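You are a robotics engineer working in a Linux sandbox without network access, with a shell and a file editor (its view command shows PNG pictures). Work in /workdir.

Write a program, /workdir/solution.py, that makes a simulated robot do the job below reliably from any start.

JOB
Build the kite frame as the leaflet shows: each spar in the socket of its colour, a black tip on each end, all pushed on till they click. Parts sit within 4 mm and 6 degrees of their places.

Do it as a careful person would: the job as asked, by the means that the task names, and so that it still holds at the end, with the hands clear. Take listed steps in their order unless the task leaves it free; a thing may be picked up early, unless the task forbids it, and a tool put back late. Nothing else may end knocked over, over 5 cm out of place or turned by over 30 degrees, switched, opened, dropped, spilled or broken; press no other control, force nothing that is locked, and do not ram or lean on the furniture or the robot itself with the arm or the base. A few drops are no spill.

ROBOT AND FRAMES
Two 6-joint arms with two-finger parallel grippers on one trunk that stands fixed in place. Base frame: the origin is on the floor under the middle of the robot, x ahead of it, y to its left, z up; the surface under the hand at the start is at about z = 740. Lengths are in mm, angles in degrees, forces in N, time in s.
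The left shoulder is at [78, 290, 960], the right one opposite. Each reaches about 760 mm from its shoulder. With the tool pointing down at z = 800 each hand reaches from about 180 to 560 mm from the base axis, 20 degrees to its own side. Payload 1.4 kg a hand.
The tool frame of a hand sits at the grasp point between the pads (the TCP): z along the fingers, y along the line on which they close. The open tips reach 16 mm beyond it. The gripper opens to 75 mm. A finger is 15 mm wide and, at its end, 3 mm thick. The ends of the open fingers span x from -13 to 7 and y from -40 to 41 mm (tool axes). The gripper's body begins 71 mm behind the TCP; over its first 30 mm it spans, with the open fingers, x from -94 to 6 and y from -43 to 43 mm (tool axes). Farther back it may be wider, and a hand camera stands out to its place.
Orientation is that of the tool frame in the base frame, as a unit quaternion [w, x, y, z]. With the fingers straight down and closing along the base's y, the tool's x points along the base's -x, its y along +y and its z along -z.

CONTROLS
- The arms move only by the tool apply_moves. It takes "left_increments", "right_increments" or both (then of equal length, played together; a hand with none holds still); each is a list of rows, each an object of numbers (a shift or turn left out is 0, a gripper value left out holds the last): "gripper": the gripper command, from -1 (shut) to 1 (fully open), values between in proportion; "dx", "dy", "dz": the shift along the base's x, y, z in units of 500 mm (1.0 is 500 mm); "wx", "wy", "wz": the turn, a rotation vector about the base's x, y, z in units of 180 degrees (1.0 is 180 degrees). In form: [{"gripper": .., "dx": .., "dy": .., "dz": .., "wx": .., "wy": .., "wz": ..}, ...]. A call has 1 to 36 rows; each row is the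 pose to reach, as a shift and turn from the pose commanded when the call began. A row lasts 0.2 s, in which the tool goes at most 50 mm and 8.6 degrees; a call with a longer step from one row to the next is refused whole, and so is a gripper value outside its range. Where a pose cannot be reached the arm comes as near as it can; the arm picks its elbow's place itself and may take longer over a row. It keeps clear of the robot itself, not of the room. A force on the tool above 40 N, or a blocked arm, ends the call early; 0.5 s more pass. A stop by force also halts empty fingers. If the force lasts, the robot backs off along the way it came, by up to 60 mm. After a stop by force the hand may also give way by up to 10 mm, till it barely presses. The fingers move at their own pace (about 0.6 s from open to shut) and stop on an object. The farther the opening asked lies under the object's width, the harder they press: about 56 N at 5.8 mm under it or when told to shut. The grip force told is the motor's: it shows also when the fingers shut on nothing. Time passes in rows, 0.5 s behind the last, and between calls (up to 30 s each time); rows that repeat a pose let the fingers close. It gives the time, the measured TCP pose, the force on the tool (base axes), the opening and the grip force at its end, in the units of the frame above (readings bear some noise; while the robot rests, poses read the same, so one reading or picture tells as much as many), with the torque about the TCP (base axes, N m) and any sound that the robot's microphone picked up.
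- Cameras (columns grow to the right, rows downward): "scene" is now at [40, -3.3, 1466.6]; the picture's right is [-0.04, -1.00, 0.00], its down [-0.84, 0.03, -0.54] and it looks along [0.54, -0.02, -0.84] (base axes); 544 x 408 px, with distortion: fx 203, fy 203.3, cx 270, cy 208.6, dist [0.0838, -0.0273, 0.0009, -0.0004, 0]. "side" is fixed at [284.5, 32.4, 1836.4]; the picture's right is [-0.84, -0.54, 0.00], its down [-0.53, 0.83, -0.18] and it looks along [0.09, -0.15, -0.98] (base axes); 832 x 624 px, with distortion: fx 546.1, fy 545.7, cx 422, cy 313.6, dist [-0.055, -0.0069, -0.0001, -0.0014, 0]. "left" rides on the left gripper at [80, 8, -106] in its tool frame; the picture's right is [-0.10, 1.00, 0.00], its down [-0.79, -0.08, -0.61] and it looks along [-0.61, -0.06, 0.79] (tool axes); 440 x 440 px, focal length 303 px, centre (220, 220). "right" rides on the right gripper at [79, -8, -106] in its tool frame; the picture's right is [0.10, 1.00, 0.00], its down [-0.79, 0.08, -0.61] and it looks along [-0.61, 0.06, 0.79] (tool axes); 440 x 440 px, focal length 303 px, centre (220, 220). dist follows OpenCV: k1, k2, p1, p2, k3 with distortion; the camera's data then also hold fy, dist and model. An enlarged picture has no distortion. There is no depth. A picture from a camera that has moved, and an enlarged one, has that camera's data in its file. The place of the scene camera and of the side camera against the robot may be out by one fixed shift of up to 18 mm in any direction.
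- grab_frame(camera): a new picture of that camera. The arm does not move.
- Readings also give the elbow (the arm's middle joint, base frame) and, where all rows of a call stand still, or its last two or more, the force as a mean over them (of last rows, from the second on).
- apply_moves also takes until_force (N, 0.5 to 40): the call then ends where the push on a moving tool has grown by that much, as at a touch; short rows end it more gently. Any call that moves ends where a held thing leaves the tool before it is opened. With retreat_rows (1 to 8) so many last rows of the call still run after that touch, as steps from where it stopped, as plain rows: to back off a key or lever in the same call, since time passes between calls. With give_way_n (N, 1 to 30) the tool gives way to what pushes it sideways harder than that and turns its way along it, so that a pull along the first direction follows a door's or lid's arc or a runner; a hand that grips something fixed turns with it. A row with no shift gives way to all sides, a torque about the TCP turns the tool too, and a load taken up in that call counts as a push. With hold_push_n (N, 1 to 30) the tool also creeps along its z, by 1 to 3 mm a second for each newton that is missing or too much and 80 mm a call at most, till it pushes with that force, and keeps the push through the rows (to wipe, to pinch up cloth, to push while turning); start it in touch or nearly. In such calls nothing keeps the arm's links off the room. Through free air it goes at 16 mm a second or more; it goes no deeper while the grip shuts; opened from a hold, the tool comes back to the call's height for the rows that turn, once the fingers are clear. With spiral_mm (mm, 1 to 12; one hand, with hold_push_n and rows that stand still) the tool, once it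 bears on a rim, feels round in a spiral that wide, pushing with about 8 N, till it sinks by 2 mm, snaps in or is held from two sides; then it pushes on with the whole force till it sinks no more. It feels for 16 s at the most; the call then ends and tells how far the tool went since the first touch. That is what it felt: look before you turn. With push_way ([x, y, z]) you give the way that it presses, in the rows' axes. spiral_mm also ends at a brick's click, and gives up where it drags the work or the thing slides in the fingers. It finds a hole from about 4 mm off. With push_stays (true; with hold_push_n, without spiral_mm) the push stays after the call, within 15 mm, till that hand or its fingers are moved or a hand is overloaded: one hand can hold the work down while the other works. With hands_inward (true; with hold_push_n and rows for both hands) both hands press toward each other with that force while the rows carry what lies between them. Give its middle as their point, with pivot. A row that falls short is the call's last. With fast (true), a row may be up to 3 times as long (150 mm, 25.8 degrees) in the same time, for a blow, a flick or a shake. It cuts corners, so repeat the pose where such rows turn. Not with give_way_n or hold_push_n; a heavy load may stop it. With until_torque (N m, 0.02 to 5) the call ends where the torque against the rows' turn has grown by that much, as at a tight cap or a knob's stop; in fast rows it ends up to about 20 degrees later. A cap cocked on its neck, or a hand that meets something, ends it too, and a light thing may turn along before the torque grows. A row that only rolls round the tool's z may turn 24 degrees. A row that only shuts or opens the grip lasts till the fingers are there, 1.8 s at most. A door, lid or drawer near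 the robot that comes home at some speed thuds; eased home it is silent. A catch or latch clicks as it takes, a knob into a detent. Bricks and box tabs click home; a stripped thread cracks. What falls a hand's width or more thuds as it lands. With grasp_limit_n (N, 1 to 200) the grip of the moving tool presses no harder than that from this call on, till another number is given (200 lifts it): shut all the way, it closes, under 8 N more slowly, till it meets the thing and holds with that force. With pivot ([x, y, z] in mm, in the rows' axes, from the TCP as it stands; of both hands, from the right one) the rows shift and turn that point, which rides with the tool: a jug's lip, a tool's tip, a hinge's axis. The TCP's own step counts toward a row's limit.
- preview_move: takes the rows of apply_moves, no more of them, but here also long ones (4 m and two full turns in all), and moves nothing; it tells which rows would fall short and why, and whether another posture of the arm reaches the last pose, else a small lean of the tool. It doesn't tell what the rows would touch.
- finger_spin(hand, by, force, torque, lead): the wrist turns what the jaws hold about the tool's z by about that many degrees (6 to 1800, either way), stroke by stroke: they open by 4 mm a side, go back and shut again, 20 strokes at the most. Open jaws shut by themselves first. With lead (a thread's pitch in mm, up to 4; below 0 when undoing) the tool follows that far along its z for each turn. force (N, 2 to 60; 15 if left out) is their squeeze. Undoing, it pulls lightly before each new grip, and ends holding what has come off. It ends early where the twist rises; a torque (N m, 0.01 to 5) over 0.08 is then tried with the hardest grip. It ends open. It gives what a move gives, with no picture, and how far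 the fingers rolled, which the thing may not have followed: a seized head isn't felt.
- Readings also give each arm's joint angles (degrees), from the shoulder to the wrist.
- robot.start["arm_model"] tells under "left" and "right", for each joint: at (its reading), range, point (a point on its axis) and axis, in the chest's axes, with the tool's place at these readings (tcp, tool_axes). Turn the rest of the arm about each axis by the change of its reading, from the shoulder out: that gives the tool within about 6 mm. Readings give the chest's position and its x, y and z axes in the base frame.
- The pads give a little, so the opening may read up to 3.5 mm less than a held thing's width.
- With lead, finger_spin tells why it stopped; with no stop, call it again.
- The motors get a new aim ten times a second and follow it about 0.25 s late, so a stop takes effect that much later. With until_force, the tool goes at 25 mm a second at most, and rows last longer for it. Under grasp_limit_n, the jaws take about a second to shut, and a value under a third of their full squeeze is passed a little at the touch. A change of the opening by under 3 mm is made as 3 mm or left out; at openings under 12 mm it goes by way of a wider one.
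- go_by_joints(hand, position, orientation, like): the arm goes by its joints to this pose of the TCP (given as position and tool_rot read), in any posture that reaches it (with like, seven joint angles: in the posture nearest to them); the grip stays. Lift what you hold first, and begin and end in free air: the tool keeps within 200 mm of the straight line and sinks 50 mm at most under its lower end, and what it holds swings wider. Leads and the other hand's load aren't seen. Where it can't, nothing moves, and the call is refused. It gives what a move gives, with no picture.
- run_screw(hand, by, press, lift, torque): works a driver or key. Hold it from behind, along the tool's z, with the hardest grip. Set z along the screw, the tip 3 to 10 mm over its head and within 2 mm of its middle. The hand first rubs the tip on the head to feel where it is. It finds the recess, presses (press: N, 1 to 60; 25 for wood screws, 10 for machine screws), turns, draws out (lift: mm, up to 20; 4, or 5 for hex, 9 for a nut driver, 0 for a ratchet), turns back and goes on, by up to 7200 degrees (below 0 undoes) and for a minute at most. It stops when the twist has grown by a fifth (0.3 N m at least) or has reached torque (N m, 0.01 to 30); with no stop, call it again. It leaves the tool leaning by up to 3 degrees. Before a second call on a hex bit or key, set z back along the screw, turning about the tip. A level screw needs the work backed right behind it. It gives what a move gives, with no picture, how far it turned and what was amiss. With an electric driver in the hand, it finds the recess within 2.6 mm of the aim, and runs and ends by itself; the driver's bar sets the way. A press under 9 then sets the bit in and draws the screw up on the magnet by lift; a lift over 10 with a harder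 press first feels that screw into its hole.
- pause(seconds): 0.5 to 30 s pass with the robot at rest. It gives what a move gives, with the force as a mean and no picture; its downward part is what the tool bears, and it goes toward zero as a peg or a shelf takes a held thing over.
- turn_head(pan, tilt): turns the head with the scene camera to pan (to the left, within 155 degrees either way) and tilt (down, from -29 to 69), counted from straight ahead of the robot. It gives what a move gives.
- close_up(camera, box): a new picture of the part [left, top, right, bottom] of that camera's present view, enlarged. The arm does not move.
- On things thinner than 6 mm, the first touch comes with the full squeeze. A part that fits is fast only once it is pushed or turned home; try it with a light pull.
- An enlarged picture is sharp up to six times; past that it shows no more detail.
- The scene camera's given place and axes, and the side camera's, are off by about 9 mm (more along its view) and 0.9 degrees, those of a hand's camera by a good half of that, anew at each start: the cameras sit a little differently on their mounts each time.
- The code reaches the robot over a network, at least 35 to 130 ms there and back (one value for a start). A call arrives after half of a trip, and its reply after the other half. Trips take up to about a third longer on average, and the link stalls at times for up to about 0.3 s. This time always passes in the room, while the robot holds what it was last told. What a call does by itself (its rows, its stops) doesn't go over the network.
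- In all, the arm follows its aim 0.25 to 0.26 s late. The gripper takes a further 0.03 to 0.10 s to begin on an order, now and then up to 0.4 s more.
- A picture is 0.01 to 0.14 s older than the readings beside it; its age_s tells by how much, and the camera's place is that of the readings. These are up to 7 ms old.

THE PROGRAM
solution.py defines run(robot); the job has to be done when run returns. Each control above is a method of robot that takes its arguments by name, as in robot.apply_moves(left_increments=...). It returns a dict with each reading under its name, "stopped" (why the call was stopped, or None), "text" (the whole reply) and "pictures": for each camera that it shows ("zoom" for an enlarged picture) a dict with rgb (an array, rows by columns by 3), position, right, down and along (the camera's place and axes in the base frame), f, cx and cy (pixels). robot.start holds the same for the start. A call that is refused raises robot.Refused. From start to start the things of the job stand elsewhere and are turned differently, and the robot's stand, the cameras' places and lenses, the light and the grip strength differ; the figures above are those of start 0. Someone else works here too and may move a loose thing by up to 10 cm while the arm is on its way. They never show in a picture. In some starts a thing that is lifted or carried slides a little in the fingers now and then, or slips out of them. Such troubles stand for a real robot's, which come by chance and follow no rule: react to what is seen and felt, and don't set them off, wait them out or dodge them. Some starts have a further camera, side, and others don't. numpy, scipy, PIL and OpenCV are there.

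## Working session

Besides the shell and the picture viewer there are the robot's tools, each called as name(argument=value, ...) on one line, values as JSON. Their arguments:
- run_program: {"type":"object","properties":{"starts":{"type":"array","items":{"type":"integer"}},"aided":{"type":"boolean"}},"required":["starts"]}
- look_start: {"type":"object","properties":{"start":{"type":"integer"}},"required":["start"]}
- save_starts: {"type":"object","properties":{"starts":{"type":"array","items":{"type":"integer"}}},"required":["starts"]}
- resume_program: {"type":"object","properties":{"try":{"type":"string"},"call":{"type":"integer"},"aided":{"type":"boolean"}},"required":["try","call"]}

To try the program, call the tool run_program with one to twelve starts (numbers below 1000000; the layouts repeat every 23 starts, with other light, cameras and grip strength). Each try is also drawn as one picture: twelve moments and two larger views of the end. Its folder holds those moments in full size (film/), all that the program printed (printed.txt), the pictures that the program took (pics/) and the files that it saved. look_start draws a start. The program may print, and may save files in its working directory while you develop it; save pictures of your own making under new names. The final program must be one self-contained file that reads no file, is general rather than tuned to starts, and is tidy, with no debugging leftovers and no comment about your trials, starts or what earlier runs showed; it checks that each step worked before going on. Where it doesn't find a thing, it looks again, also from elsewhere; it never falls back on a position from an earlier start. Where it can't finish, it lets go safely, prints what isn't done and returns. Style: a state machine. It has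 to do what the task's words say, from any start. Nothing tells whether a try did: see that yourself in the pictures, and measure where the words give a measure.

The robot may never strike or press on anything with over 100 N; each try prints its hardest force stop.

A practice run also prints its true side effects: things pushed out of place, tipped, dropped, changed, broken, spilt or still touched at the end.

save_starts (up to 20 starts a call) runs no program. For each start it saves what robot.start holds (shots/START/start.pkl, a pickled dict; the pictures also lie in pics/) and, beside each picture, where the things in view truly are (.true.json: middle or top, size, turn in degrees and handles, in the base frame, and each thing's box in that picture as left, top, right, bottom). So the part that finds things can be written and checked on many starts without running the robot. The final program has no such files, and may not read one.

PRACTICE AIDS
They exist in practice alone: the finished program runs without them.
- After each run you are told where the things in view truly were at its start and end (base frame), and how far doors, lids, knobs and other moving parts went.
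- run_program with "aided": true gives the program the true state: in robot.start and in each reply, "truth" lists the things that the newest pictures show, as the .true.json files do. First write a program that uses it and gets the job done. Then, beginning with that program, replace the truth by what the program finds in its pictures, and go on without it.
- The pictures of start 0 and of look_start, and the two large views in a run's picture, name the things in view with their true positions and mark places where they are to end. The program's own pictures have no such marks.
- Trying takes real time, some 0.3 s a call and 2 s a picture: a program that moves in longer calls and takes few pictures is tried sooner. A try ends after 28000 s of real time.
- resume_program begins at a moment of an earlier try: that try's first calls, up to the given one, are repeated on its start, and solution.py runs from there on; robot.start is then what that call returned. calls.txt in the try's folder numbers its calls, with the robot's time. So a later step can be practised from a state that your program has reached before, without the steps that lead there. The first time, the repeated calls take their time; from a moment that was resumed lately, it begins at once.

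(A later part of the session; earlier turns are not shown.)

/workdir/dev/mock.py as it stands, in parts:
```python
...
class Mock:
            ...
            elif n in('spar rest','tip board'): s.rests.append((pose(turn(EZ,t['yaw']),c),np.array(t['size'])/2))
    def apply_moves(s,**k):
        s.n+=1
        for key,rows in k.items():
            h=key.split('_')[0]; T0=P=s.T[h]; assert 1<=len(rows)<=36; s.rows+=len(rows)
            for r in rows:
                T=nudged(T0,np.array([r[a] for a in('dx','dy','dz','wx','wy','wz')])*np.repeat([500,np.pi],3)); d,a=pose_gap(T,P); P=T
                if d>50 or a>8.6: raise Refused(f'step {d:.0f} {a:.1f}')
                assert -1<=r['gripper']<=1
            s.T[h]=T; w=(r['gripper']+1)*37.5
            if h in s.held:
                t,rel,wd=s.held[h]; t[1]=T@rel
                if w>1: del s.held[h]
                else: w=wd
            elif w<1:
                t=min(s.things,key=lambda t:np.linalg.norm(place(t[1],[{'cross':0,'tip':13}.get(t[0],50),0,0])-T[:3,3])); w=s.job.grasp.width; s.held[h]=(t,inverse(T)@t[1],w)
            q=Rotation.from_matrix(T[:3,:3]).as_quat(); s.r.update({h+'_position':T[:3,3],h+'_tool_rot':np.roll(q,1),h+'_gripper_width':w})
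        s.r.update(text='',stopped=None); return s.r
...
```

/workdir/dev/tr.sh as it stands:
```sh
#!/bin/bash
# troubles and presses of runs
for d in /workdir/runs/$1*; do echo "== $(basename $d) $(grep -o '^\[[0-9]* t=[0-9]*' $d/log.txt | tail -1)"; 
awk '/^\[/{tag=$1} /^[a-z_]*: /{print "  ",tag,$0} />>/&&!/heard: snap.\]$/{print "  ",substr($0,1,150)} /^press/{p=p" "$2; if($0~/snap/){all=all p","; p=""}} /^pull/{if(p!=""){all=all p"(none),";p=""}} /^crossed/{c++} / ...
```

```bash
cd /workdir; export OMP_NUM_THREADS=1 OPENBLAS_NUM_THREADS=1; sed -n 1,34p dev/mock.py | cut -c1-220 | head -8; timeout 500 python3 dev/mock.py 0 16 2>&1 | grep -v closed | tail -12 | cut -c1-400
```

```text
# kinematic dry run of the whole job on the saved layouts, with vision replaced by the truth
import sys,os,pickle,json,glob,time
src=''.join(open(f'/workdir/dev/{f}.py').read() for f in 'a_kin b_body c_parts d_shapes e_vision f_calib f_find g_motion h_plans k_job l_fit'.split())
exec(src); np.set_printoptions(precision=0,suppress=True,linewidth=200)
class Refused(Exception): pass
def layout(i):
    th={}
    for f in glob.glob(f'/workdir/shots/{i}/pics/*.true.json'):
                                                      ~~~~~~~~~^^
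  File "<string>", line 1155, in run
  File "/workdir/dev/mock.py", line 60, in pick
    g=self.grasp; M.log.append(f"{self.hand.name[0].upper()}:{self.part.name[:3]}"+('' if g is WORKING[self.part.sort] else f"/{angle_between(g.T[:3,2],-EZ):.0f}{'b' if g.width==12.8 else ''}")); return _pick(self)
                                                                                                                                                                                                           ~~~~~^^^^^^
  File "<string>", line 1397, in pick
  File "<string>", line 968, in grip
  File "<string>", line 908, in play
  File "/workdir/dev/mock.py", line 25, in apply_moves
    h=key.split('_')[0]; T0=P=s.T[h]; assert 1<=len(rows)<=36; s.rows+=len(rows)
                              ~~~^^^
KeyError: 'grasp'
```

```bash
cd /workdir; export OMP_NUM_THREADS=1 OPENBLAS_NUM_THREADS=1; sed -i 's/def apply_moves(s,\*\*k):/def apply_moves(s,grasp_limit_n=None,**k):/' dev/mock.py; timeout 500 python3 dev/mock.py 0 16 2>&1 | grep -v closed | tail -12 | cut -c1-400
```

```text
The kite frame is built.
0 250 calls 131 pics 2436 rows 12s L:tip/0 (411,-11)r81 L:tip/0 (409,66)r53 L:cro/20 (480,220)r86 L:cro R:yel/0 (327,-206)r54 R:yel R:blu/0 (327,-254)r33 R:blu R:gre/0 (354,-163)r72 R:gre R:red/10 (387,-254)r85 R:red R:tip R:tip R:tip/0 (417,-147)r146 R:tip R:tip/0 (400,-187)r131 R:tip (480,140)r55
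The kite frame is built.
16 244 calls 127 pics 2425 rows 11s L:tip/30 (369,-109)r96 L:blu/28 (334,97)r54 L:red/35 (327,-166)r43 L:tip/36 (413,-197)r51 L:cro R:yel/30 (339,-339)r36 R:yel R:blu R:gre/28 (426,-37)r61 R:gre R:red R:tip R:tip R:tip/0 (434,-149)r101 R:tip R:tip/10 (366,-189)r96 R:tip (440,240)r45
```

run_program(starts=[113,114,115,116,117,118,119,120,121,122,123,124])

```text
start 113: the program ran to its end; ended at 868 s after 454 calls; force stops 0; side effects: none; picture: runs/031_start113/film.png
truly, at the start (base frame, mm): centre cross middle [464.0, 189.0, 757.0], turned -97.0 degrees; yellow spar middle [514.0, -116.0, 759.0], turned -57.0 degrees; spar tip middle [641.0, 338.0, 761.0], turned 36.0 degrees; blue spar middle [503.0, -83.0, 759.0], turned -57.0 degrees; spar tip middle [579.0, -328.0, 761.0], turned 10.0 degrees; red spar middle [484.0, -54.0, 759.0], turned -57.0 degrees; spar tip middle [677.0, 363.0, 761.0], turned 36.0 degrees; green spar middle [540.0, -140.0, 759.0], turned -57.0 degrees; spar tip middle [623.0, -320.0, 761.0], turned 10.0 degrees; tip board middle [600.0, -325.0, 748.0], turned -80.0 degrees
truly, at the end (base frame, mm): centre cross middle [445.0, 153.0, 757.0], turned -122.0 degrees; yellow spar middle [484.0, 216.0, 748.0], turned 148.0 degrees; spar tip middle [310.0, -67.0, 747.0], turned 149.0 degrees; blue spar middle [373.0, 36.0, 748.0], turned -31.0 degrees; spar tip middle [293.0, 246.0, 748.0], turned 58.0 degrees; red spar middle [527.0, 102.0, 748.0], turned 58.0 degrees; spar tip middle [515.0, 266.0, 748.0], turned -32.0 degrees; green spar middle [363.0, 203.0, 748.0], turned 58.0 degrees; spar tip middle [597.0, 59.0, 748.0], turned -122.0 degrees; tip board middle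 [599.0, -325.0, 748.0], turned -80.0 degrees; spar rest middle [507.0, -107.0, 750.0], turned -56.0 degrees
1 recoveries; The kite frame is built.

start 114: the program ran to its end; ended at 958 s after 493 calls; force stops 0; side effects: none; picture: runs/031_start114/film.png
truly, at the start (base frame, mm): centre cross middle [557.0, 133.0, 757.0], turned 84.0 degrees; yellow spar middle [578.0, -227.0, 759.0], turned -114.0 degrees; spar tip middle [505.0, 346.0, 761.0], turned -23.0 degrees; blue spar middle [600.0, -200.0, 759.0], turned -114.0 degrees; spar tip middle [651.0, -443.0, 761.0], turned -12.0 degrees; red spar middle [613.0, -169.0, 759.0], turned -114.0 degrees; spar tip middle [545.0, 329.0, 761.0], turned -23.0 degrees; green spar middle [572.0, -262.0, 759.0], turned -114.0 degrees; spar tip middle [694.0, -452.0, 761.0], turned -12.0 degrees; tip board middle [524.0, 337.0, 748.0], turned -113.0 degrees
truly, at the end (base frame, mm): centre cross middle [443.0, 158.0, 757.0], turned 13.0 degrees; yellow spar middle [370.0, 141.0, 748.0], turned -77.0 degrees; spar tip middle [313.0, 128.0, 748.0], turned 103.0 degrees; blue spar middle [576.0, 189.0, 748.0], turned 103.0 degrees; spar tip middle [483.0, -15.0, 748.0], turned -167.0 degrees; red spar middle [421.0, 252.0, 748.0], turned -167.0 degrees; spar tip middle [694.0, 217.0, 747.0], turned -77.0 degrees; green spar middle [465.0, 64.0, 748.0], turned -167.0 degrees; spar tip middle [402.0, 332.0, 748.0], turned 13.0 degrees; tip board middle [523.0, 337.0, 748.0], turned -113.0 degrees; spar rest middle [580.0, -220.0, 750.0], turned -112.0 degrees
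1 recoveries; The kite frame is built.

start 115: the program ran to its end; ended at 966 s after 491 calls; force stops 0; side effects: none; picture: runs/031_start115/film.png
truly, at the start (base frame, mm): centre cross middle [531.0, 52.0, 757.0], turned 156.0 degrees; yellow spar middle [510.0, -218.0, 759.0], turned -123.0 degrees; spar tip middle [385.0, 340.0, 761.0], turned 12.0 degrees; blue spar middle [536.0, -194.0, 759.0], turned -123.0 degrees; spar tip middle [405.0, -394.0, 761.0], turned 22.0 degrees; red spar middle [555.0, -166.0, 759.0], turned -123.0 degrees; spar tip middle [428.0, 350.0, 761.0], turned 12.0 degrees; green spar middle [499.0, -251.0, 759.0], turned -123.0 degrees; spar tip middle [446.0, -377.0, 761.0], turned 22.0 degrees; tip board middle [425.0, -387.0, 748.0], turned -68.0 degrees; tip board middle [405.0, 344.0, 748.0], turned -77.0 degrees; spar rest middle [520.0, -203.0, 750.0], turned -123.0 degrees
truly, at the end (base frame, mm): centre cross middle [363.0, 123.0, 757.0], turned 44.0 degrees; yellow spar middle [310.0, 71.0, 748.0], turned -46.0 degrees; spar tip middle [268.0, 30.0, 748.0], turned 134.0 degrees; blue spar middle [461.0, 218.0, 748.0], turned 135.0 degrees; spar tip middle [487.0, -5.0, 748.0], turned -136.0 degrees; red spar middle [296.0, 192.0, 748.0], turned -136.0 degrees; spar tip middle [548.0, 303.0, 747.0], turned -46.0 degrees; green spar middle [431.0, 53.0, 748.0], turned -136.0 degrees; spar tip middle [239.0, 250.0, 748.0], turned 44.0 degrees; tip board middle [405.0, 345.0, 748.0], turned -77.0 degrees; tip board middle [424.0, -388.0, 748.0], turned -68.0 degrees; spar rest middle [516.0, -210.0, 750.0], turned -122.0 degrees
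0 recoveries; The kite frame is built.

start 116: the program ran to its end; ended at 1053 s after 565 calls; force stops 0; side effects: none; picture: runs/031_start116/film.png
truly, at the start (base frame, mm): centre cross middle [412.0, 388.0, 757.0], turned 82.0 degrees; yellow spar middle [426.0, -213.0, 759.0], turned -85.0 degrees; spar tip middle [550.0, 265.0, 761.0], turned -28.0 degrees; blue spar middle [433.0, -178.0, 759.0], turned -85.0 degrees; spar tip middle [387.0, -389.0, 761.0], turned 34.0 degrees; red spar middle [430.0, -144.0, 759.0], turned -85.0 degrees; spar tip middle [589.0, 244.0, 761.0], turned -28.0 degrees; green spar middle [438.0, -246.0, 759.0], turned -85.0 degrees; spar tip middle [424.0, -365.0, 761.0], turned 34.0 degrees; tip board middle [405.0, -378.0, 748.0], turned -56.0 degrees; spar rest middle [425.0, -195.0, 750.0], turned -85.0 degrees; tip board middle [568.0, 254.0, 748.0], turned -118.0 degrees
truly, at the end (base frame, mm): centre cross middle [387.0, 164.0, 757.0], turned -31.0 degrees; yellow spar middle [323.0, 202.0, 748.0], turned -122.0 degrees; spar tip middle [273.0, 233.0, 748.0], turned 59.0 degrees; blue spar middle [503.0, 92.0, 748.0], turned 59.0 degrees; spar tip middle [432.0, -33.0, 747.0], turned -129.0 degrees; red spar middle [491.0, -89.0, 746.0], turned 47.0 degrees; spar tip middle [607.0, 29.0, 747.0], turned -121.0 degrees; green spar middle [336.0, 81.0, 748.0], turned 147.0 degrees; spar tip middle [294.0, 12.0, 747.0], turned 149.0 degrees; tip board middle [404.0, -378.0, 748.0], turned -56.0 degrees; spar rest middle [426.0, -209.0, 750.0], turned -85.0 degrees; tip board middle [567.0, 255.0, 748.0], turned -118.0 degrees
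7 recoveries; Not done: tip of the red spar

start 117: the program ran to its end; ended at 883 s after 456 calls; force stops 0; side effects: none; picture: runs/031_start117/film.png
truly, at the start (base frame, mm): centre cross middle [511.0, 92.0, 757.0], turned 126.0 degrees; yellow spar middle [521.0, -275.0, 759.0], turned -74.0 degrees; spar tip middle [583.0, 273.0, 761.0], turned 27.0 degrees; blue spar middle [520.0, -239.0, 759.0], turned -74.0 degrees; spar tip middle [470.0, -409.0, 761.0], turned -28.0 degrees; red spar middle [510.0, -207.0, 759.0], turned -74.0 degrees; spar tip middle [622.0, 293.0, 761.0], turned 27.0 degrees; green spar middle [539.0, -305.0, 759.0], turned -74.0 degrees; spar tip middle [509.0, -429.0, 761.0], turned -28.0 degrees; tip board middle [489.0, -419.0, 748.0], turned -118.0 degrees; tip board middle [602.0, 282.0, 748.0], turned -63.0 degrees; spar rest middle [516.0, -258.0, 750.0], turned -74.0 degrees
truly, at the end (base frame, mm): centre cross middle [385.0, 199.0, 757.0], turned -33.0 degrees; yellow spar middle [323.0, 239.0, 748.0], turned -124.0 degrees; spar tip middle [601.0, 57.0, 747.0], turned -123.0 degrees; blue spar middle [499.0, 124.0, 748.0], turned 57.0 degrees; spar tip middle [287.0, 50.0, 748.0], turned 147.0 degrees; red spar middle [438.0, 279.0, 748.0], turned 147.0 degrees; spar tip middle [274.0, 272.0, 748.0], turned 57.0 degrees; green spar middle [332.0, 118.0, 748.0], turned 146.0 degrees; spar tip middle [483.0, 348.0, 748.0], turned -33.0 degrees; tip board middle [488.0, -419.0, 748.0], turned -118.0 degrees; spar rest middle [515.0, -259.0, 750.0], turned -73.0 degrees; tip board middle [601.0, 280.0, 748.0], turned -63.0 degrees
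1 recoveries; The kite frame is built.

start 118: the program ran to its end; ended at 921 s after 475 calls; force stops 0; side effects: none; picture: runs/031_start118/film.png
truly, at the start (base frame, mm): centre cross middle [472.0, 199.0, 757.0], turned 151.0 degrees; yellow spar middle [629.0, -189.0, 759.0], turned -67.0 degrees; spar tip middle [682.0, 425.0, 761.0], turned -38.0 degrees; blue spar middle [624.0, -154.0, 759.0], turned -67.0 degrees; spar tip middle [435.0, -254.0, 761.0], turned -15.0 degrees; red spar middle [611.0, -123.0, 759.0], turned -67.0 degrees; spar tip middle [716.0, 398.0, 761.0], turned -38.0 degrees; green spar middle [650.0, -217.0, 759.0], turned -67.0 degrees; spar tip middle [478.0, -265.0, 761.0], turned -15.0 degrees; tip board middle [455.0, -260.0, 748.0], turned -105.0 degrees
truly, at the end (base frame, mm): centre cross middle [444.0, 238.0, 757.0], turned -27.0 degrees; yellow spar middle [378.0, 271.0, 748.0], turned -117.0 degrees; spar tip middle [674.0, 121.0, 747.0], turned -117.0 degrees; blue spar middle [566.0, 176.0, 748.0], turned 63.0 degrees; spar tip middle [524.0, 397.0, 748.0], turned -27.0 degrees; red spar middle [488.0, 324.0, 748.0], turned 153.0 degrees; spar tip middle [325.0, 298.0, 748.0], turned -117.0 degrees; green spar middle [400.0, 151.0, 748.0], turned 153.0 degrees; spar tip middle [364.0, 79.0, 748.0], turned 153.0 degrees; tip board middle [455.0, -259.0, 748.0], turned -105.0 degrees
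3 recoveries; The kite frame is built.

start 119: the program ran to its end; ended at 1048 s after 565 calls; force stops 0; side effects: none; picture: runs/031_start119/film.png
truly, at the start (base frame, mm): centre cross middle [560.0, 129.0, 757.0], turned -8.0 degrees; yellow spar middle [470.0, -46.0, 759.0], turned -77.0 degrees; spar tip middle [546.0, 377.0, 761.0], turned 26.0 degrees; blue spar middle [471.0, -11.0, 759.0], turned -77.0 degrees; spar tip middle [598.0, -257.0, 761.0], turned 28.0 degrees; red spar middle [463.0, 22.0, 759.0], turned -77.0 degrees; spar tip middle [585.0, 397.0, 761.0], turned 26.0 degrees; green spar middle [486.0, -77.0, 759.0], turned -77.0 degrees; spar tip middle [636.0, -236.0, 761.0], turned 28.0 degrees; spar rest middle [466.0, -29.0, 750.0], turned -77.0 degrees; tip board middle [565.0, 386.0, 748.0], turned -63.0 degrees; tip board middle [617.0, -248.0, 748.0], turned -62.0 degrees
truly, at the end (base frame, mm): centre cross middle [406.0, 361.0, 757.0], turned -48.0 degrees; yellow spar middle [357.0, 417.0, 748.0], turned -138.0 degrees; spar tip middle [318.0, 461.0, 748.0], turned -138.0 degrees; blue spar middle [352.0, -148.0, 746.0], turned -152.0 degrees; spar tip middle [598.0, -257.0, 761.0], turned 28.0 degrees; red spar middle [478.0, 425.0, 748.0], turned 132.0 degrees; spar tip middle [409.0, -256.0, 747.0], turned 28.0 degrees; green spar middle [334.0, 297.0, 748.0], turned 132.0 degrees; spar tip middle [636.0, -236.0, 761.0], turned 28.0 degrees; tip board middle [565.0, 383.0, 748.0], turned -64.0 degrees; tip board middle [617.0, -248.0, 748.0], turned -62.0 degrees
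10 recoveries; Not done: tip of the blue spar, tip of the green spar, tip of the red spar

start 120: the program ran to its end; ended at 920 s after 480 calls; force stops 0; side effects: none; picture: runs/031_start120/film.png
truly, at the start (base frame, mm): centre cross middle [423.0, 20.0, 757.0], turned -149.0 degrees; yellow spar middle [475.0, -197.0, 759.0], turned -68.0 degrees; spar tip middle [440.0, 366.0, 761.0], turned -31.0 degrees; blue spar middle [471.0, -162.0, 759.0], turned -68.0 degrees; spar tip middle [446.0, -396.0, 761.0], turned 3.0 degrees; red spar middle [458.0, -131.0, 759.0], turned -68.0 degrees; spar tip middle [477.0, 343.0, 761.0], turned -31.0 degrees; green spar middle [497.0, -225.0, 759.0], turned -68.0 degrees; spar tip middle [490.0, -393.0, 761.0], turned 3.0 degrees; tip board middle [468.0, -396.0, 748.0], turned -87.0 degrees; tip board middle [457.0, 354.0, 748.0], turned -121.0 degrees; spar rest middle [468.0, -181.0, 750.0], turned -68.0 degrees
truly, at the end (base frame, mm): centre cross middle [443.0, 116.0, 757.0], turned -46.0 degrees; yellow spar middle [392.0, 170.0, 748.0], turned 44.0 degrees; spar tip middle [622.0, -71.0, 747.0], turned -136.0 degrees; blue spar middle [538.0, 17.0, 748.0], turned 44.0 degrees; spar tip middle [314.0, -7.0, 748.0], turned -46.0 degrees; red spar middle [513.0, 183.0, 748.0], turned 134.0 degrees; spar tip middle [351.0, 212.0, 748.0], turned 44.0 degrees; green spar middle [373.0, 49.0, 748.0], turned 134.0 degrees; spar tip middle [572.0, 239.0, 748.0], turned -46.0 degrees; tip board middle [458.0, 355.0, 748.0], turned -120.0 degrees; tip board middle [467.0, -397.0, 748.0], turned -88.0 degrees; spar rest middle [467.0, -179.0, 750.0], turned -68.0 degrees
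2 recoveries; The kite frame is built.

start 121: the program ran to its end; ended at 1024 s after 520 calls; force stops 0; side effects: none; picture: runs/031_start121/film.png
truly, at the start (base frame, mm): centre cross middle [476.0, -104.0, 757.0], turned -157.0 degrees; yellow spar middle [455.0, -287.0, 759.0], turned -92.0 degrees; spar tip middle [620.0, 283.0, 761.0], turned -33.0 degrees; blue spar middle [465.0, -253.0, 759.0], turned -92.0 degrees; spar tip middle [524.0, -421.0, 761.0], turned -34.0 degrees; red spar middle [466.0, -219.0, 759.0], turned -92.0 degrees; spar tip middle [657.0, 260.0, 761.0], turned -33.0 degrees; green spar middle [463.0, -321.0, 759.0], turned -92.0 degrees; spar tip middle [560.0, -446.0, 761.0], turned -34.0 degrees; spar rest middle [455.0, -269.0, 750.0], turned -92.0 degrees; tip board middle [540.0, -434.0, 748.0], turned -124.0 degrees; tip board middle [637.0, 271.0, 748.0], turned -123.0 degrees
truly, at the end (base frame, mm): centre cross middle [461.0, 319.0, 757.0], turned -59.0 degrees; yellow spar middle [423.0, 382.0, 748.0], turned 31.0 degrees; spar tip middle [393.0, 433.0, 748.0], turned 31.0 degrees; blue spar middle [531.0, 201.0, 748.0], turned 31.0 degrees; spar tip middle [308.0, 227.0, 748.0], turned 121.0 degrees; red spar middle [544.0, 368.0, 748.0], turned 121.0 degrees; spar tip middle [593.0, 97.0, 747.0], turned -149.0 degrees; green spar middle [378.0, 269.0, 748.0], turned 121.0 degrees; spar tip middle [614.0, 410.0, 748.0], turned -59.0 degrees; spar rest middle [455.0, -284.0, 750.0], turned -91.0 degrees; tip board middle [537.0, -435.0, 748.0], turned -124.0 degrees
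0 recoveries; The kite frame is built.

start 122: the program ran to its end; ended at 887 s after 450 calls; force stops 0; side effects: none; picture: runs/031_start122/film.png
truly, at the start (base frame, mm): centre cross middle [514.0, 402.0, 757.0], turned 2.0 degrees; yellow spar middle [611.0, -284.0, 759.0], turned -103.0 degrees; spar tip middle [450.0, 275.0, 761.0], turned -16.0 degrees; blue spar middle [627.0, -253.0, 759.0], turned -103.0 degrees; spar tip middle [472.0, -426.0, 761.0], turned 34.0 degrees; red spar middle [635.0, -220.0, 759.0], turned -103.0 degrees; spar tip middle [493.0, 263.0, 761.0], turned -16.0 degrees; green spar middle [612.0, -319.0, 759.0], turned -103.0 degrees; spar tip middle [508.0, -401.0, 761.0], turned 34.0 degrees; tip board middle [490.0, -415.0, 748.0], turned -55.0 degrees; tip board middle [470.0, 268.0, 748.0], turned -105.0 degrees; spar rest middle [615.0, -267.0, 750.0], turned -103.0 degrees
truly, at the end (base frame, mm): centre cross middle [401.0, 63.0, 757.0], turned 30.0 degrees; yellow spar middle [337.0, 26.0, 748.0], turned -61.0 degrees; spar tip middle [626.0, 191.0, 747.0], turned -60.0 degrees; blue spar middle [520.0, 131.0, 748.0], turned 120.0 degrees; spar tip middle [490.0, -92.0, 748.0], turned -150.0 degrees; red spar middle [353.0, 147.0, 748.0], turned -150.0 degrees; spar tip middle [286.0, -3.0, 748.0], turned 120.0 degrees; green spar middle [449.0, -21.0, 748.0], turned -151.0 degrees; spar tip middle [313.0, 218.0, 748.0], turned 30.0 degrees; tip board middle [488.0, -414.0, 748.0], turned -58.0 degrees; tip board middle [469.0, 268.0, 748.0], turned -105.0 degrees; spar rest middle [616.0, -258.0, 750.0], turned -104.0 degrees
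0 recoveries; The kite frame is built.

start 123: the program ran to its end; ended at 980 s after 515 calls; force stops 0; side effects: none; picture: runs/031_start123/film.png
truly, at the start (base frame, mm): centre cross middle [464.0, 402.0, 757.0], turned -155.0 degrees; yellow spar middle [505.0, -33.0, 759.0], turned -59.0 degrees; spar tip middle [570.0, 460.0, 761.0], turned 0.0 degrees; blue spar middle [495.0, 1.0, 759.0], turned -59.0 degrees; spar tip middle [374.0, -262.0, 761.0], turned -2.0 degrees; red spar middle [478.0, 30.0, 759.0], turned -59.0 degrees; spar tip middle [614.0, 460.0, 761.0], turned 0.0 degrees; green spar middle [530.0, -57.0, 759.0], turned -59.0 degrees; spar tip middle [418.0, -264.0, 761.0], turned -2.0 degrees; tip board middle [395.0, -264.0, 748.0], turned -92.0 degrees; tip board middle [591.0, 459.0, 748.0], turned -89.0 degrees
truly, at the end (base frame, mm): centre cross middle [366.0, 232.0, 757.0], turned 1.0 degrees; yellow spar middle [292.0, 231.0, 748.0], turned -89.0 degrees; spar tip middle [624.0, 237.0, 747.0], turned -89.0 degrees; blue spar middle [502.0, 235.0, 748.0], turned 92.0 degrees; spar tip middle [362.0, 410.0, 748.0], turned 1.0 degrees; red spar middle [364.0, 329.0, 748.0], turned -179.0 degrees; spar tip middle [233.0, 230.0, 748.0], turned 91.0 degrees; green spar middle [368.0, 135.0, 748.0], turned -179.0 degrees; spar tip middle [369.0, 54.0, 748.0], turned -179.0 degrees; tip board middle [393.0, -263.0, 748.0], turned -92.0 degrees; tip board middle [597.0, 459.0, 748.0], turned -92.0 degrees
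3 recoveries; The kite frame is built.

start 124: the program ran to its end; ended at 903 s after 474 calls; force stops 0; side effects: none; picture: runs/031_start124/film.png
truly, at the start (base frame, mm): centre cross middle [519.0, 279.0, 757.0], turned 26.0 degrees; yellow spar middle [597.0, -261.0, 759.0], turned -91.0 degrees; spar tip middle [627.0, 279.0, 761.0], turned -4.0 degrees; blue spar middle [606.0, -228.0, 759.0], turned -91.0 degrees; spar tip middle [603.0, -387.0, 761.0], turned 32.0 degrees; red spar middle [607.0, -194.0, 759.0], turned -91.0 degrees; spar tip middle [671.0, 277.0, 761.0], turned -4.0 degrees; green spar middle [605.0, -296.0, 759.0], turned -91.0 degrees; spar tip middle [640.0, -363.0, 761.0], turned 32.0 degrees; tip board middle [621.0, -376.0, 748.0], turned -58.0 degrees
truly, at the end (base frame, mm): centre cross middle [466.0, 280.0, 757.0], turned -47.0 degrees; yellow spar middle [415.0, 334.0, 748.0], turned 43.0 degrees; spar tip middle [374.0, 377.0, 748.0], turned 43.0 degrees; blue spar middle [559.0, 180.0, 748.0], turned 44.0 degrees; spar tip middle [336.0, 158.0, 748.0], turned 133.0 degrees; red spar middle [536.0, 346.0, 748.0], turned 133.0 degrees; spar tip middle [643.0, 92.0, 747.0], turned -136.0 degrees; green spar middle [395.0, 214.0, 748.0], turned 133.0 degrees; spar tip middle [595.0, 402.0, 748.0], turned -47.0 degrees; tip board middle [620.0, -377.0, 748.0], turned -58.0 degrees; spar rest middle [597.0, -248.0, 750.0], turned -90.0 degrees
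1 recoveries; The kite frame is built.
```

```bash
cd /workdir/dev; ./tr.sh 031 | cut -c1-130; grep -h "heard: .*pop" ../runs/031*/log.txt | wc -l
```

```text
== 031_start113 [453 t=865
   [74 pick: the fingers stopped at 0.0 mm on the yellow
   The kite frame is built.
   presses:  19, 19, 19, 19, 23, 23, 23, 23, crossings 9 close_ins 26
== 031_start114 [492 t=955
   [198 pick: a pose is out of reach
      >> 476 stopped in row 12 (left hand): the arm was blocked; the commanded pose is now the measured one ['stopped in row 12 (l
      >> 478 stopped in row 12 (left hand): the arm was blocked; the commanded pose is now the measured one ['heard: snap', 'stopp
   The kite frame is built.
   presses:  19, 19, 19, 19, 23, 23, 23, 23 25 27, crossings 10 close_ins 37
== 031_start115 [490 t=963
   The kite frame is built.
   presses:  19, 19, 19, 19, 23, 23, 23, 23, crossings 12 close_ins 36
== 031_start116 [564 t=1050
      >> 363 stopped in row 12 (left hand): the arm was blocked; the commanded pose is now the measured one ['heard: pop', 'stoppe
      >> 365 stopped in row 11 (left hand): the arm was blocked; the commanded pose is now the measured one ['heard: snap, snap', 
      >> 414 stopped in row 12 (left hand): the arm was blocked; the commanded pose is now the measured one ['heard: snap', 'stopp
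      >> 465 None ['heard: pop']
   [464 test: the part is not fast
   [477 align: the part has shifted in the fingers
   [489 align: the part has shifted in the fingers
   [501 align: the part has shifted in the fingers
   [513 align: the part has shifted in the fingers
   [530 align: the part has shifted in the fingers
   [542 align: the part has shifted in the fingers
   Not done: tip of the red spar
   presses:  19, 19, 19, 19, 23, 23 25 27, 23 25, 23, crossings 13 close_ins 41
== 031_start117 [455 t=880
   [182 pick: a pose is out of reach
   The kite frame is built.
   presses:  19, 19, 19, 19, 23, 23, 23, 23, crossings 9 close_ins 25
== 031_start118 [474 t=919
      >> 40 stopped in row 6 (left hand): the held thing left the tool; the commanded pose is now the measured one ['stopped in ro
   [37 lay: a move was cut short: stopped in row 6 (left hand): the held thing left the tool; the commanded pose is now the measur
   [61 pick: the fingers stopped at 0.0 mm on the tip
   [304 pick: the tip does not lie as expected
   The kite frame is built.
   presses:  19, 19, 19, 19, 23, 23, 23, 23, crossings 8 close_ins 19
== 031_start119 [564 t=1046
      >> 172 stopped in row 9 (right hand): the held thing left the tool; the commanded pose is now the measured one ['stopped in 
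   [168 present: a move was cut short: stopped in row 9 (right hand): the held thing left the tool; the commanded pose is now the 
   [341 pick: the tip does not lie as expected
   [348 inspect: the tip is not where it was seen
      >> 465 None ['heard: pop']
   [464 test: the part is not fast
   [477 align: the part does not settle in line
   [497 present: the tip does not sit right in the fingers
   [508 pick: the tip does not lie as expected
   [520 present: the part has shifted in the fingers
   [529 present: the part has shifted in the fingers
   [538 present: the part has shifted in the fingers
   Not done: tip of the blue spar, tip of the green spar, tip of the red spar
   presses:  19, 19, 19 23, 19, 23, 23, crossings 9 close_ins 42
== 031_start120 [479 t=917
      >> 348 stopped in row 10 (right hand): the held thing left the tool; the commanded pose is now the measured one ['stopped in
   [345 lay: a move was cut short: stopped in row 10 (right hand): the held thing left the tool; the commanded pose is now the mea
   [349 inspect: the tip is not where it was seen
   The kite frame is built.
   presses:  19, 19, 19, 19, 23, 23, 23, 23, crossings 9 close_ins 23
== 031_start121 [519 t=1022
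   The kite frame is built.
   presses:  19, 19, 19, 19, 23, 23, 23, 23, crossings 14 close_ins 34
== 031_start122 [449 t=884
   The kite frame is built.
   presses:  19, 19, 19, 19, 23, 23, 23, 23, crossings 9 close_ins 30
== 031_start123 [514 t=978
   [52 pick: the fingers stopped at 0.0 mm on the tip
   [66 pick: a pose is out of reach
   [68 pick: a pose is out of reach
   The kite frame is built.
   presses:  19, 19, 19, 19, 23, 23, 23, 23, crossings 11 close_ins 32
== 031_start124 [473 t=901
   [75 pick: the fingers stopped at 0.0 mm on the yellow
   The kite frame is built.
   presses:  19, 19, 19, 19, 23, 23, 23, 23, crossings 11 close_ins 28
3
```

```bash
cd /workdir/dev; awk '/^\[44[0-9] .*(present|align)/{p=1} p{print} /^\[47[0-9]/{exit}' ../runs/031_start116/log.txt | cut -c1-100 | grep -v 'tip [01]'| tail -32; echo ======; awk '/^\[44[0-9] .*(present|align)/{p=1} p{print} /^\[47[0-9]/{exit}' ../runs/031_start119/log.txt | cut -c1-100 | grep -v 'tip [01]'| tail -32; echo =====;  grep -B8 -A12 '>> 363' ../runs/031_start116/log.txt | cut -c1-100; grep -B8 -A8 '>> 476' ../runs/031_start114/log.txt | cut -c1-100
```

```text
[447 t=846] present   
      v112 cross 0.80 d [-0.2 -0.2  0.5] a 0.1
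      v113 end 0.66 d [-0.9 15.3 -6.9] a 1.2
      closed [11.9 -2.  -1. ]
[455 t=866] align   
      v114 end 0.64 d [-1.7  0.8  4.8] a 0.5
      closed [ 7.3 -0.4  0.5]
      v115 end 0.65 d [0.1 0.1 0.1] a 0.3
      closed [ 7.4  0.1 -0.1]
      v116 end 0.64 d [-0.1 -0.1  0.3] a 0.1
[460 t=871] insert   
crossed [-10.3  -1.   -0.6]
in [-11.1  -1.5  -0.2]
      v117 end 0.67 d [-0.  -1.3  0.4] a 0.2
seen [-11.1  -0.2  -0.6]
[463 t=877] press   
   >> 464 None ['heard: snap']
press 23 [-13.1  -0.4  -4.1] snap
[464 t=881] test   
   >> 465 None ['heard: pop']
pull [ 1.1  3.9 -1.3]
test: the part is not fast
[465 t=884] recover   
[470 t=893] present   
======
[446 t=834] present   
      v117 cross 0.77 d [-0.2 -0.2 -0.1] a 0.0
      v118 end 0.63 d [  0.5   1.9 -17.7] a 3.6
      closed [14.2 -1.6 -0.6]
[453 t=848] align   
      v119 end 0.65 d [-3.4  8.3 -5.6] a 0.4
      closed [ 7.1 -0.5 -0.5]
      v120 end 0.64 d [-0.3 -3.   2.8] a 0.8
      closed [7.1 1.2 0.3]
      v121 end 0.65 d [-2.2 -5.7  4.5] a 0.6
      closed [ 7.3 -0.8  0.8]
      v122 end 0.66 d [ 0.2 -0.3  0.6] a 0.2
[460 t=856] insert   
crossed [-8.3 -0.4  1.5]
in [-12.5  -0.    3. ]
      v123 end 0.68 d [-0.   0.5  1.8] a 0.5
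seen [-12.5  -0.6   1.3]
[463 t=861] press   
   >> 464 None ['heard: snap']
press 23 [-14.   -0.2   0.3] snap
[464 t=866] test   
   >> 465 None ['heard: pop']
pull [-0.2 -1.1 -2.9]
test: the part is not fast
[465 t=869] recover   
[470 t=878] present   
=====
      v93 end 0.65 d [ 0.  -0.3  0.3] a 0.2
[358 t=666] insert   
crossed [-8.6 -1.   0.3]
in [-9.8 -1.2  1.5]
      v94 end 0.67 d [-0.  -0.3  1.2] a 0.3
seen [-9.8 -0.9  0.4]
[361 t=672] press   
press 23 [-11.7  -0.3  -0.2] 
   >> 363 stopped in row 12 (left hand): the arm was blocked; the commanded pose is now the measured
press 25 [-11.    1.5   1.3] 
   >> 365 stopped in row 11 (left hand): the arm was blocked; the commanded pose is now the measured
press 27 [-13.2   1.4   3.6] snap
[366 t=687] test   
pull [-9.6  0.1  2.4]
[368 t=692] release   
[371 t=697] inspect tip [ 415.2 -399.2  755. ] 
    at [ 420.2 -369.6  761.1] axis [-5.9  8.1  0.2] support 0.77
[375 t=702] plan tip [ 420.2 -369.6  761.1] 
    grasp (array([-0. , -3.4, -9.4]), 25.0) 1.2s
[375 t=702] pick tip [ 420.2 -369.6  761.1] right
      v96 tip 0.69 d [-0.1 -4.3 -5. ] a 2.9
      v121 end 0.68 d [ 0.1 -1.2  0. ] a 0.3
[471 t=909] insert   
crossed [-6.7  0.3  0.4]
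in [-7.7  0.3  0.4]
      v122 end 0.69 d [-0.  -0.2  0.7] a 0.6
seen [-7.7  0.5 -0.3]
[474 t=914] press   
press 23 [-8.8  0.7 -1.5] 
   >> 476 stopped in row 12 (left hand): the arm was blocked; the commanded pose is now the measured
press 25 [-9.9 -0.2 -2.4] 
   >> 478 stopped in row 12 (left hand): the arm was blocked; the commanded pose is now the measured
press 27 [-12.2   0.1  -0.8] snap
[479 t=930] test   
pull [-10.3  -0.7  -4. ]
[481 t=935] release   
[484 t=940] put_down   
[484 t=940] lay   left
```

```bash
cd /workdir/dev; wc -l *.py | tail -80 | sort -k2 | head -70; cat build.sh; cat l_fit.py
```

```text
   167 a_kin.py
    43 b_body.py
    48 base0.py
    77 c_parts.py
    97 d_shapes.py
    30 e1.py
    39 e2.py
    37 e3.py
     8 e4.py
    23 e5.py
    52 e6.py
    32 e7.py
     7 e8.py
    13 e9.py
   232 e_vision.py
     2 ed.py
    30 f_calib.py
    96 f_find.py
   249 g_motion.py
   140 h_plans.py
   310 k_job.py
    15 kin0.py
   194 l_fit.py
    64 mock.py
    13 mont.py
    20 t1.py
    10 t10.py
     9 t11.py
    66 t12.py
    10 t13.py
    21 t14.py
    23 t15.py
    11 t16.py
     8 t17.py
    12 t18.py
    14 t19.py
    25 t2.py
    31 t20.py
    17 t21.py
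    33 t22.py
    27 t23.py
    13 t24.py
    10 t25.py
    18 t26.py
    17 t27.py
    16 t28.py
    15 t29.py
    45 t3.py
    24 t30.py
     8 t31.py
    21 t32.py
     7 t33.py
    11 t34.py
    22 t35.py
    21 t36.py
    25 t37.py
    18 t38.py
    18 t4.py
    23 t5.py
    26 t6.py
    83 t7.py
    21 t8.py
    13 t9.py
  3045 total
    67 vlib.py
    62 x_exp.py
     1 x_p.py
    85 z_debug.py
#!/bin/bash
# usage: build.sh [final | extra.py]
cd /workdir/dev
cat a_kin.py b_body.py c_parts.py d_shapes.py e_vision.py f_calib.py f_find.py g_motion.py h_plans.py k_job.py l_fit.py > ../solution.py
if [ "$1" != final ]; then cat z_debug.py $1 >> ../solution.py; fi
python3 -m py_compile ../solution.py && wc -l ../solution.py

    # ................................................................. fitting a part
    def gauge(self, hand, view=None, spread=8):
        """Sees how the load sits in the fingers; tells whether that is still near its working grasp."""
        part, T, first = hand.load, hand.T @ hand.load_pose, view is None
        sort, meant = SORTS[part.sort], inverse(WORKING[part.sort].T)
        view = view or self.rig.look(hand, np.array([[*place(T, sort.middle), sort.radius + spread]]))
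        fit = track(view, SHAPES[part.name], T, spread, spread, [hand.fingers()])
        if fit.support < SURE:
            return False
        seen = inverse(hand.T) @ fit.T
        if part.sort == 'tip':  # the grasp tells its distance and its tilt better than a picture
            known = blend(meant, seen, 0.4) if first else hand.load_pose
            seen = levelled(seen, known, place(inverse(hand.T), view.T[:3, 3]))
        hand.load_pose = seen
        return np.linalg.norm(seen[:3, 3] - meant[:3, 3]) < 10 and angle_between(seen[:3, 0], meant[:3, 0]) < 15

    def seat_pose(self):
        return self.holder.T @ self.seat

    def gap(self):
        """The part's origin as seen from its seat: along the axis and across it."""
        return place(inverse(self.seat_pose()), (self.fitter.T @ self.fitter.load_pose)[:3, 3])

    def lined_up(self, along, aside=(0, 0, 0)):
        """The tool pose that has the part on the seat's axis, that far in front of the seat."""
        seat, part = self.seat_pose(), self.fitter.T @ self.fitter.load_pose
        aligned = pose(swing(part[:3, 0], seat[:3, 0]) @ part[:3, :3], place(seat, along * EX + aside))
        return aligned @ inverse(self.fitter.load_pose)

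    def sight(self, spread, tilt, apart=True):
        """Measures the seat, and the part too while they are apart, in one picture of the fitting hand."""
        hand, step, seat = self.fitter, self.steps[0], self.seat_pose()
        sort = SORTS[step[0]]
        view = self.rig.look(hand, np.array([[*place(hand.T @ hand.load_pose, sort.middle / 2), sort.radius * 0.7],
                                             [*place(seat, -20 * EX), 24 + spread]]))
        if apart and not self.gauge(hand, view, 4):
            raise Trouble('the part has shifted in the fingers')
        frame = seat @ inverse(seat_in_frame(*step))
        others = [hand.fingers(), (SHAPES[hand.load.name], hand.T @ hand.load_pose),
                  (finger_shape(self.holder.width), frame @ inverse(self.holder.load_pose))]
        name, expected = ('cross', frame) if step[0] == 'spar' else ('end', seat)
        fit = track(view, SHAPES[name], expected, spread, tilt, others)
        if fit.support < SURE:
            raise Trouble('the seat is not seen')
        self.seat = inverse(self.holder.T) @ fit.T @ inverse(expected) @ seat

    def present(self):
        """Holds the frame out, and brings the part to where its camera sees the seat."""
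        rig, holder, fitter, step = self.rig, self.holder, self.fitter, self.steps[0]
        for hand in (fitter, holder):
            if not self.gauge(hand):
                hand.working = False
                raise Trouble(f'the {hand.load.name} does not sit right in the fingers')
        frame, part = posture(*step)
        held = frame @ inverse(holder.load_pose)
        if holder.body().margins(holder.arm.joints(held), fitter.body().at(fitter.q))[6:8].min() < 25:
            self.park(fitter)
        rig.travel(holder, held, settle=True)
        part = holder.T @ inverse(held) @ part @ shift(-PLUG_LENGTH if step[0] == 'spar' else 8)
        rig.travel(fitter, part @ inverse(fitter.load_pose) @ BACK, settle=True)
        self.seat = holder.load_pose @ seat_in_frame(*step)
        self.sight(40 if step[0] == 'spar' else 50, 14)
        rig.slide(fitter, self.lined_up(20) @ BACK, self.lined_up(20), stride=14)
        rig.close_in(fitter, self.lined_up(14), self.lined_up(2))
        print('      closed', self.gap())
        return self.align

    def align(self):
        """Steers the part onto the seat's axis. After a miss it aims nearer or farther, which a picture tells least."""
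        for attempt in range(8):
            self.sight(8 if attempt else 22, 4)
            eye = place(inverse(self.seat_pose()) @ self.fitter.T, self.fitter.mount[:3, 3])
            aside = unit(eye * (0, 1, 1)) * (0, 2.5, -2.5, 5, -5)[self.misses % 5]
            gap, part = self.gap() - aside, self.fitter.T @ self.fitter.load_pose
            if (attempt and gap[0] < 10 and np.hypot(*gap[1:]) < 0.9 + 0.15 * attempt
                    and angle_between(part[:3, 0], self.seat_pose()[:3, 0]) < 2 + 0.3 * attempt):
                return self.insert
            self.rig.close_in(self.fitter, self.lined_up(7, aside), self.lined_up(-5, aside))
            print('      closed', self.gap() - aside)
        raise Trouble('the part does not settle in line')

    def creep(self, distance, stride, shaking=True):
        """Moves the part along the seat's axis in steps, shaking after each so that nothing sticks."""
        hand, count = self.fitter, int(np.ceil(abs(distance) / stride))
        start, way = hand.arm.tool(hand.aim), self.seat_pose()[:3, 0]
        shake = (0, *SEATING[hand.load.sort].shake * shaking)
        aims = [hand.arm.joints(shift(*(way * distance * (i + 1) / count)) @ start, nearest=True) for i in range(count)]
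        self.rig.play({hand: [aim + size * DEAD_BAND for aim in aims for size in shake]}, strict=False)

    def insert(self):
        """Slides the part in without force; it has to stop at the seat's depth, and to be seen on its axis."""
        depth = SEATING[self.fitter.load.sort].depth
        self.creep(-self.gap()[0] - 11, 3, shaking=False)
        print('crossed', self.gap())
        self.creep(-12, 6)
        print('in', self.gap())
        if -depth - 5 < self.gap()[0] < -depth / 2:
            self.sight(14, 4, apart=False)
            print('seen', self.gap())
            if np.hypot(*self.gap()[1:]) < 5:
                return self.press
        self.misses += 1
        if self.misses % 5 == 0:
            raise Trouble('the part does not find its seat')
        self.creep(34, 17)
        return self.align

    def press(self):
        """Both hands push toward each other, harder each time, until all that was loose has clicked."""
        holder, fitter, step = self.holder, self.fitter, self.steps[0]
        for force in SEATING[step[0]].forces:
            seat, part = holder.T @ holder.load_pose @ seat_in_frame(*step), fitter.T @ fitter.load_pose
            rise, rest = np.linspace(0, 1, 3 + force // 3), {hand: hand.aim for hand in (holder, fitter)}
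            ramp = np.concatenate([rise[1:-1], rise[::-1]])[:, None]
            if not self.rig.play({holder: holder.aim + ramp * holder.push(force * seat[:3, 0], seat[:3, 3]),
                                  fitter: fitter.aim + ramp * fitter.push(-force * part[:3, 0], part[:3, 3])}, strict=False):
                self.rig.play({hand: np.linspace(hand.aim, rest[hand], len(rise))[1:] for hand in rest}, strict=False)
            print('press', force, self.gap(), 'snap' * (self.rig.clicks - self.clicks))
            if self.rig.clicks > self.clicks:
                break
        return self.test

    def test(self):
        """Draws the fitting hand back a little: a part that is fast takes the frame along."""
        before, clicks = self.gap()[0], self.rig.clicks
        self.creep(27, 14)
        print('pull', self.gap())
        if self.gap()[0] - before > 8:
            raise Trouble('the part is not fast')
        self.creep(-18, 18)
        self.troubles += self.rig.clicks < clicks
        return self.press if self.rig.clicks < clicks else self.release

    def release(self):
        hand = self.fitter
        self.fitted.append(self.steps[0])
        self.troubles, self.misses, self.clicks, self.seat = 0, 0, self.rig.clicks, None
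        opening, hand.load = WORKING[hand.load.sort].opening, None
        self.rig.grip(hand, opening)
        self.rig.slide(hand, hand.T @ BACK, stride=12)
        self.park(hand)
        return self.choose

    # ....................................................... troubles, and the end
    def recover(self):
        """Notes what has slipped out, and takes the hands away from the frame and the table."""
        rig, fitter = self.rig, self.fitter
        hands = (fitter, self.holder)
        for hand in hands:
            if hand.load and hand.width < 2:
                part, hand.load = hand.load, None
                part.T, part.known, part.laid = hand.T @ hand.load_pose, False, False
                part.T[2, 3] += LYING_Z - part.spot[2]
                self.loose.append(part)
            elif hand.load:
                rig.grip(hand, 0)
        if self.seat is not None:
            if fitter.load and self.holder.load and self.gap()[0] < 8 and np.hypot(*self.gap()[1:]) < 25:
                before = self.gap()[0]
                self.creep(max(20, 14 - before), 10)
                if before < -8 and self.gap()[0] - before < 8:
                    self.creep(before - 14, 18)
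                    return self.release
            self.seat = None
            rig.slide(fitter, fitter.T @ BACK, stride=12, slack=40)
            self.park(fitter)
        for hand in hands:
            if hand.body().margins(hand.q, hand.body().at(hand.q))[0] < -5:
                rig.slide(hand, *way_out(hand.body(), hand.T), slack=40)
        return self.survey if self.missing() else self.calibrate if self.uncalibrated else self.choose

    def give_up(self):
        """Lays down what the hands hold, as well as can be done."""
        for step in (self.recover, *[self.lay] * 2):
            self.hand, self.user = self.fitter if self.fitter.load else self.holder, None
            try:
                if self.hand.load or step == self.recover:
                    step()
            except (Trouble, self.rig.robot.Refused) as trouble:
                print(f'while letting go: {trouble}')

    def finish(self):
        for hand in self.rig.hands.values():
            try:
                self.park(hand)
            except (Trouble, self.rig.robot.Refused) as trouble:
                print(f'the {hand.name} hand is not parked: {trouble}')
        undone = [f'{colour} spar' if sort == 'spar' else f'tip of the {colour} spar' for sort, colour in self.steps]
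        print('Not done: ' + ', '.join(undone) if undone else 'The kite frame is built.')


def run(robot):
    Job(robot).run()
```

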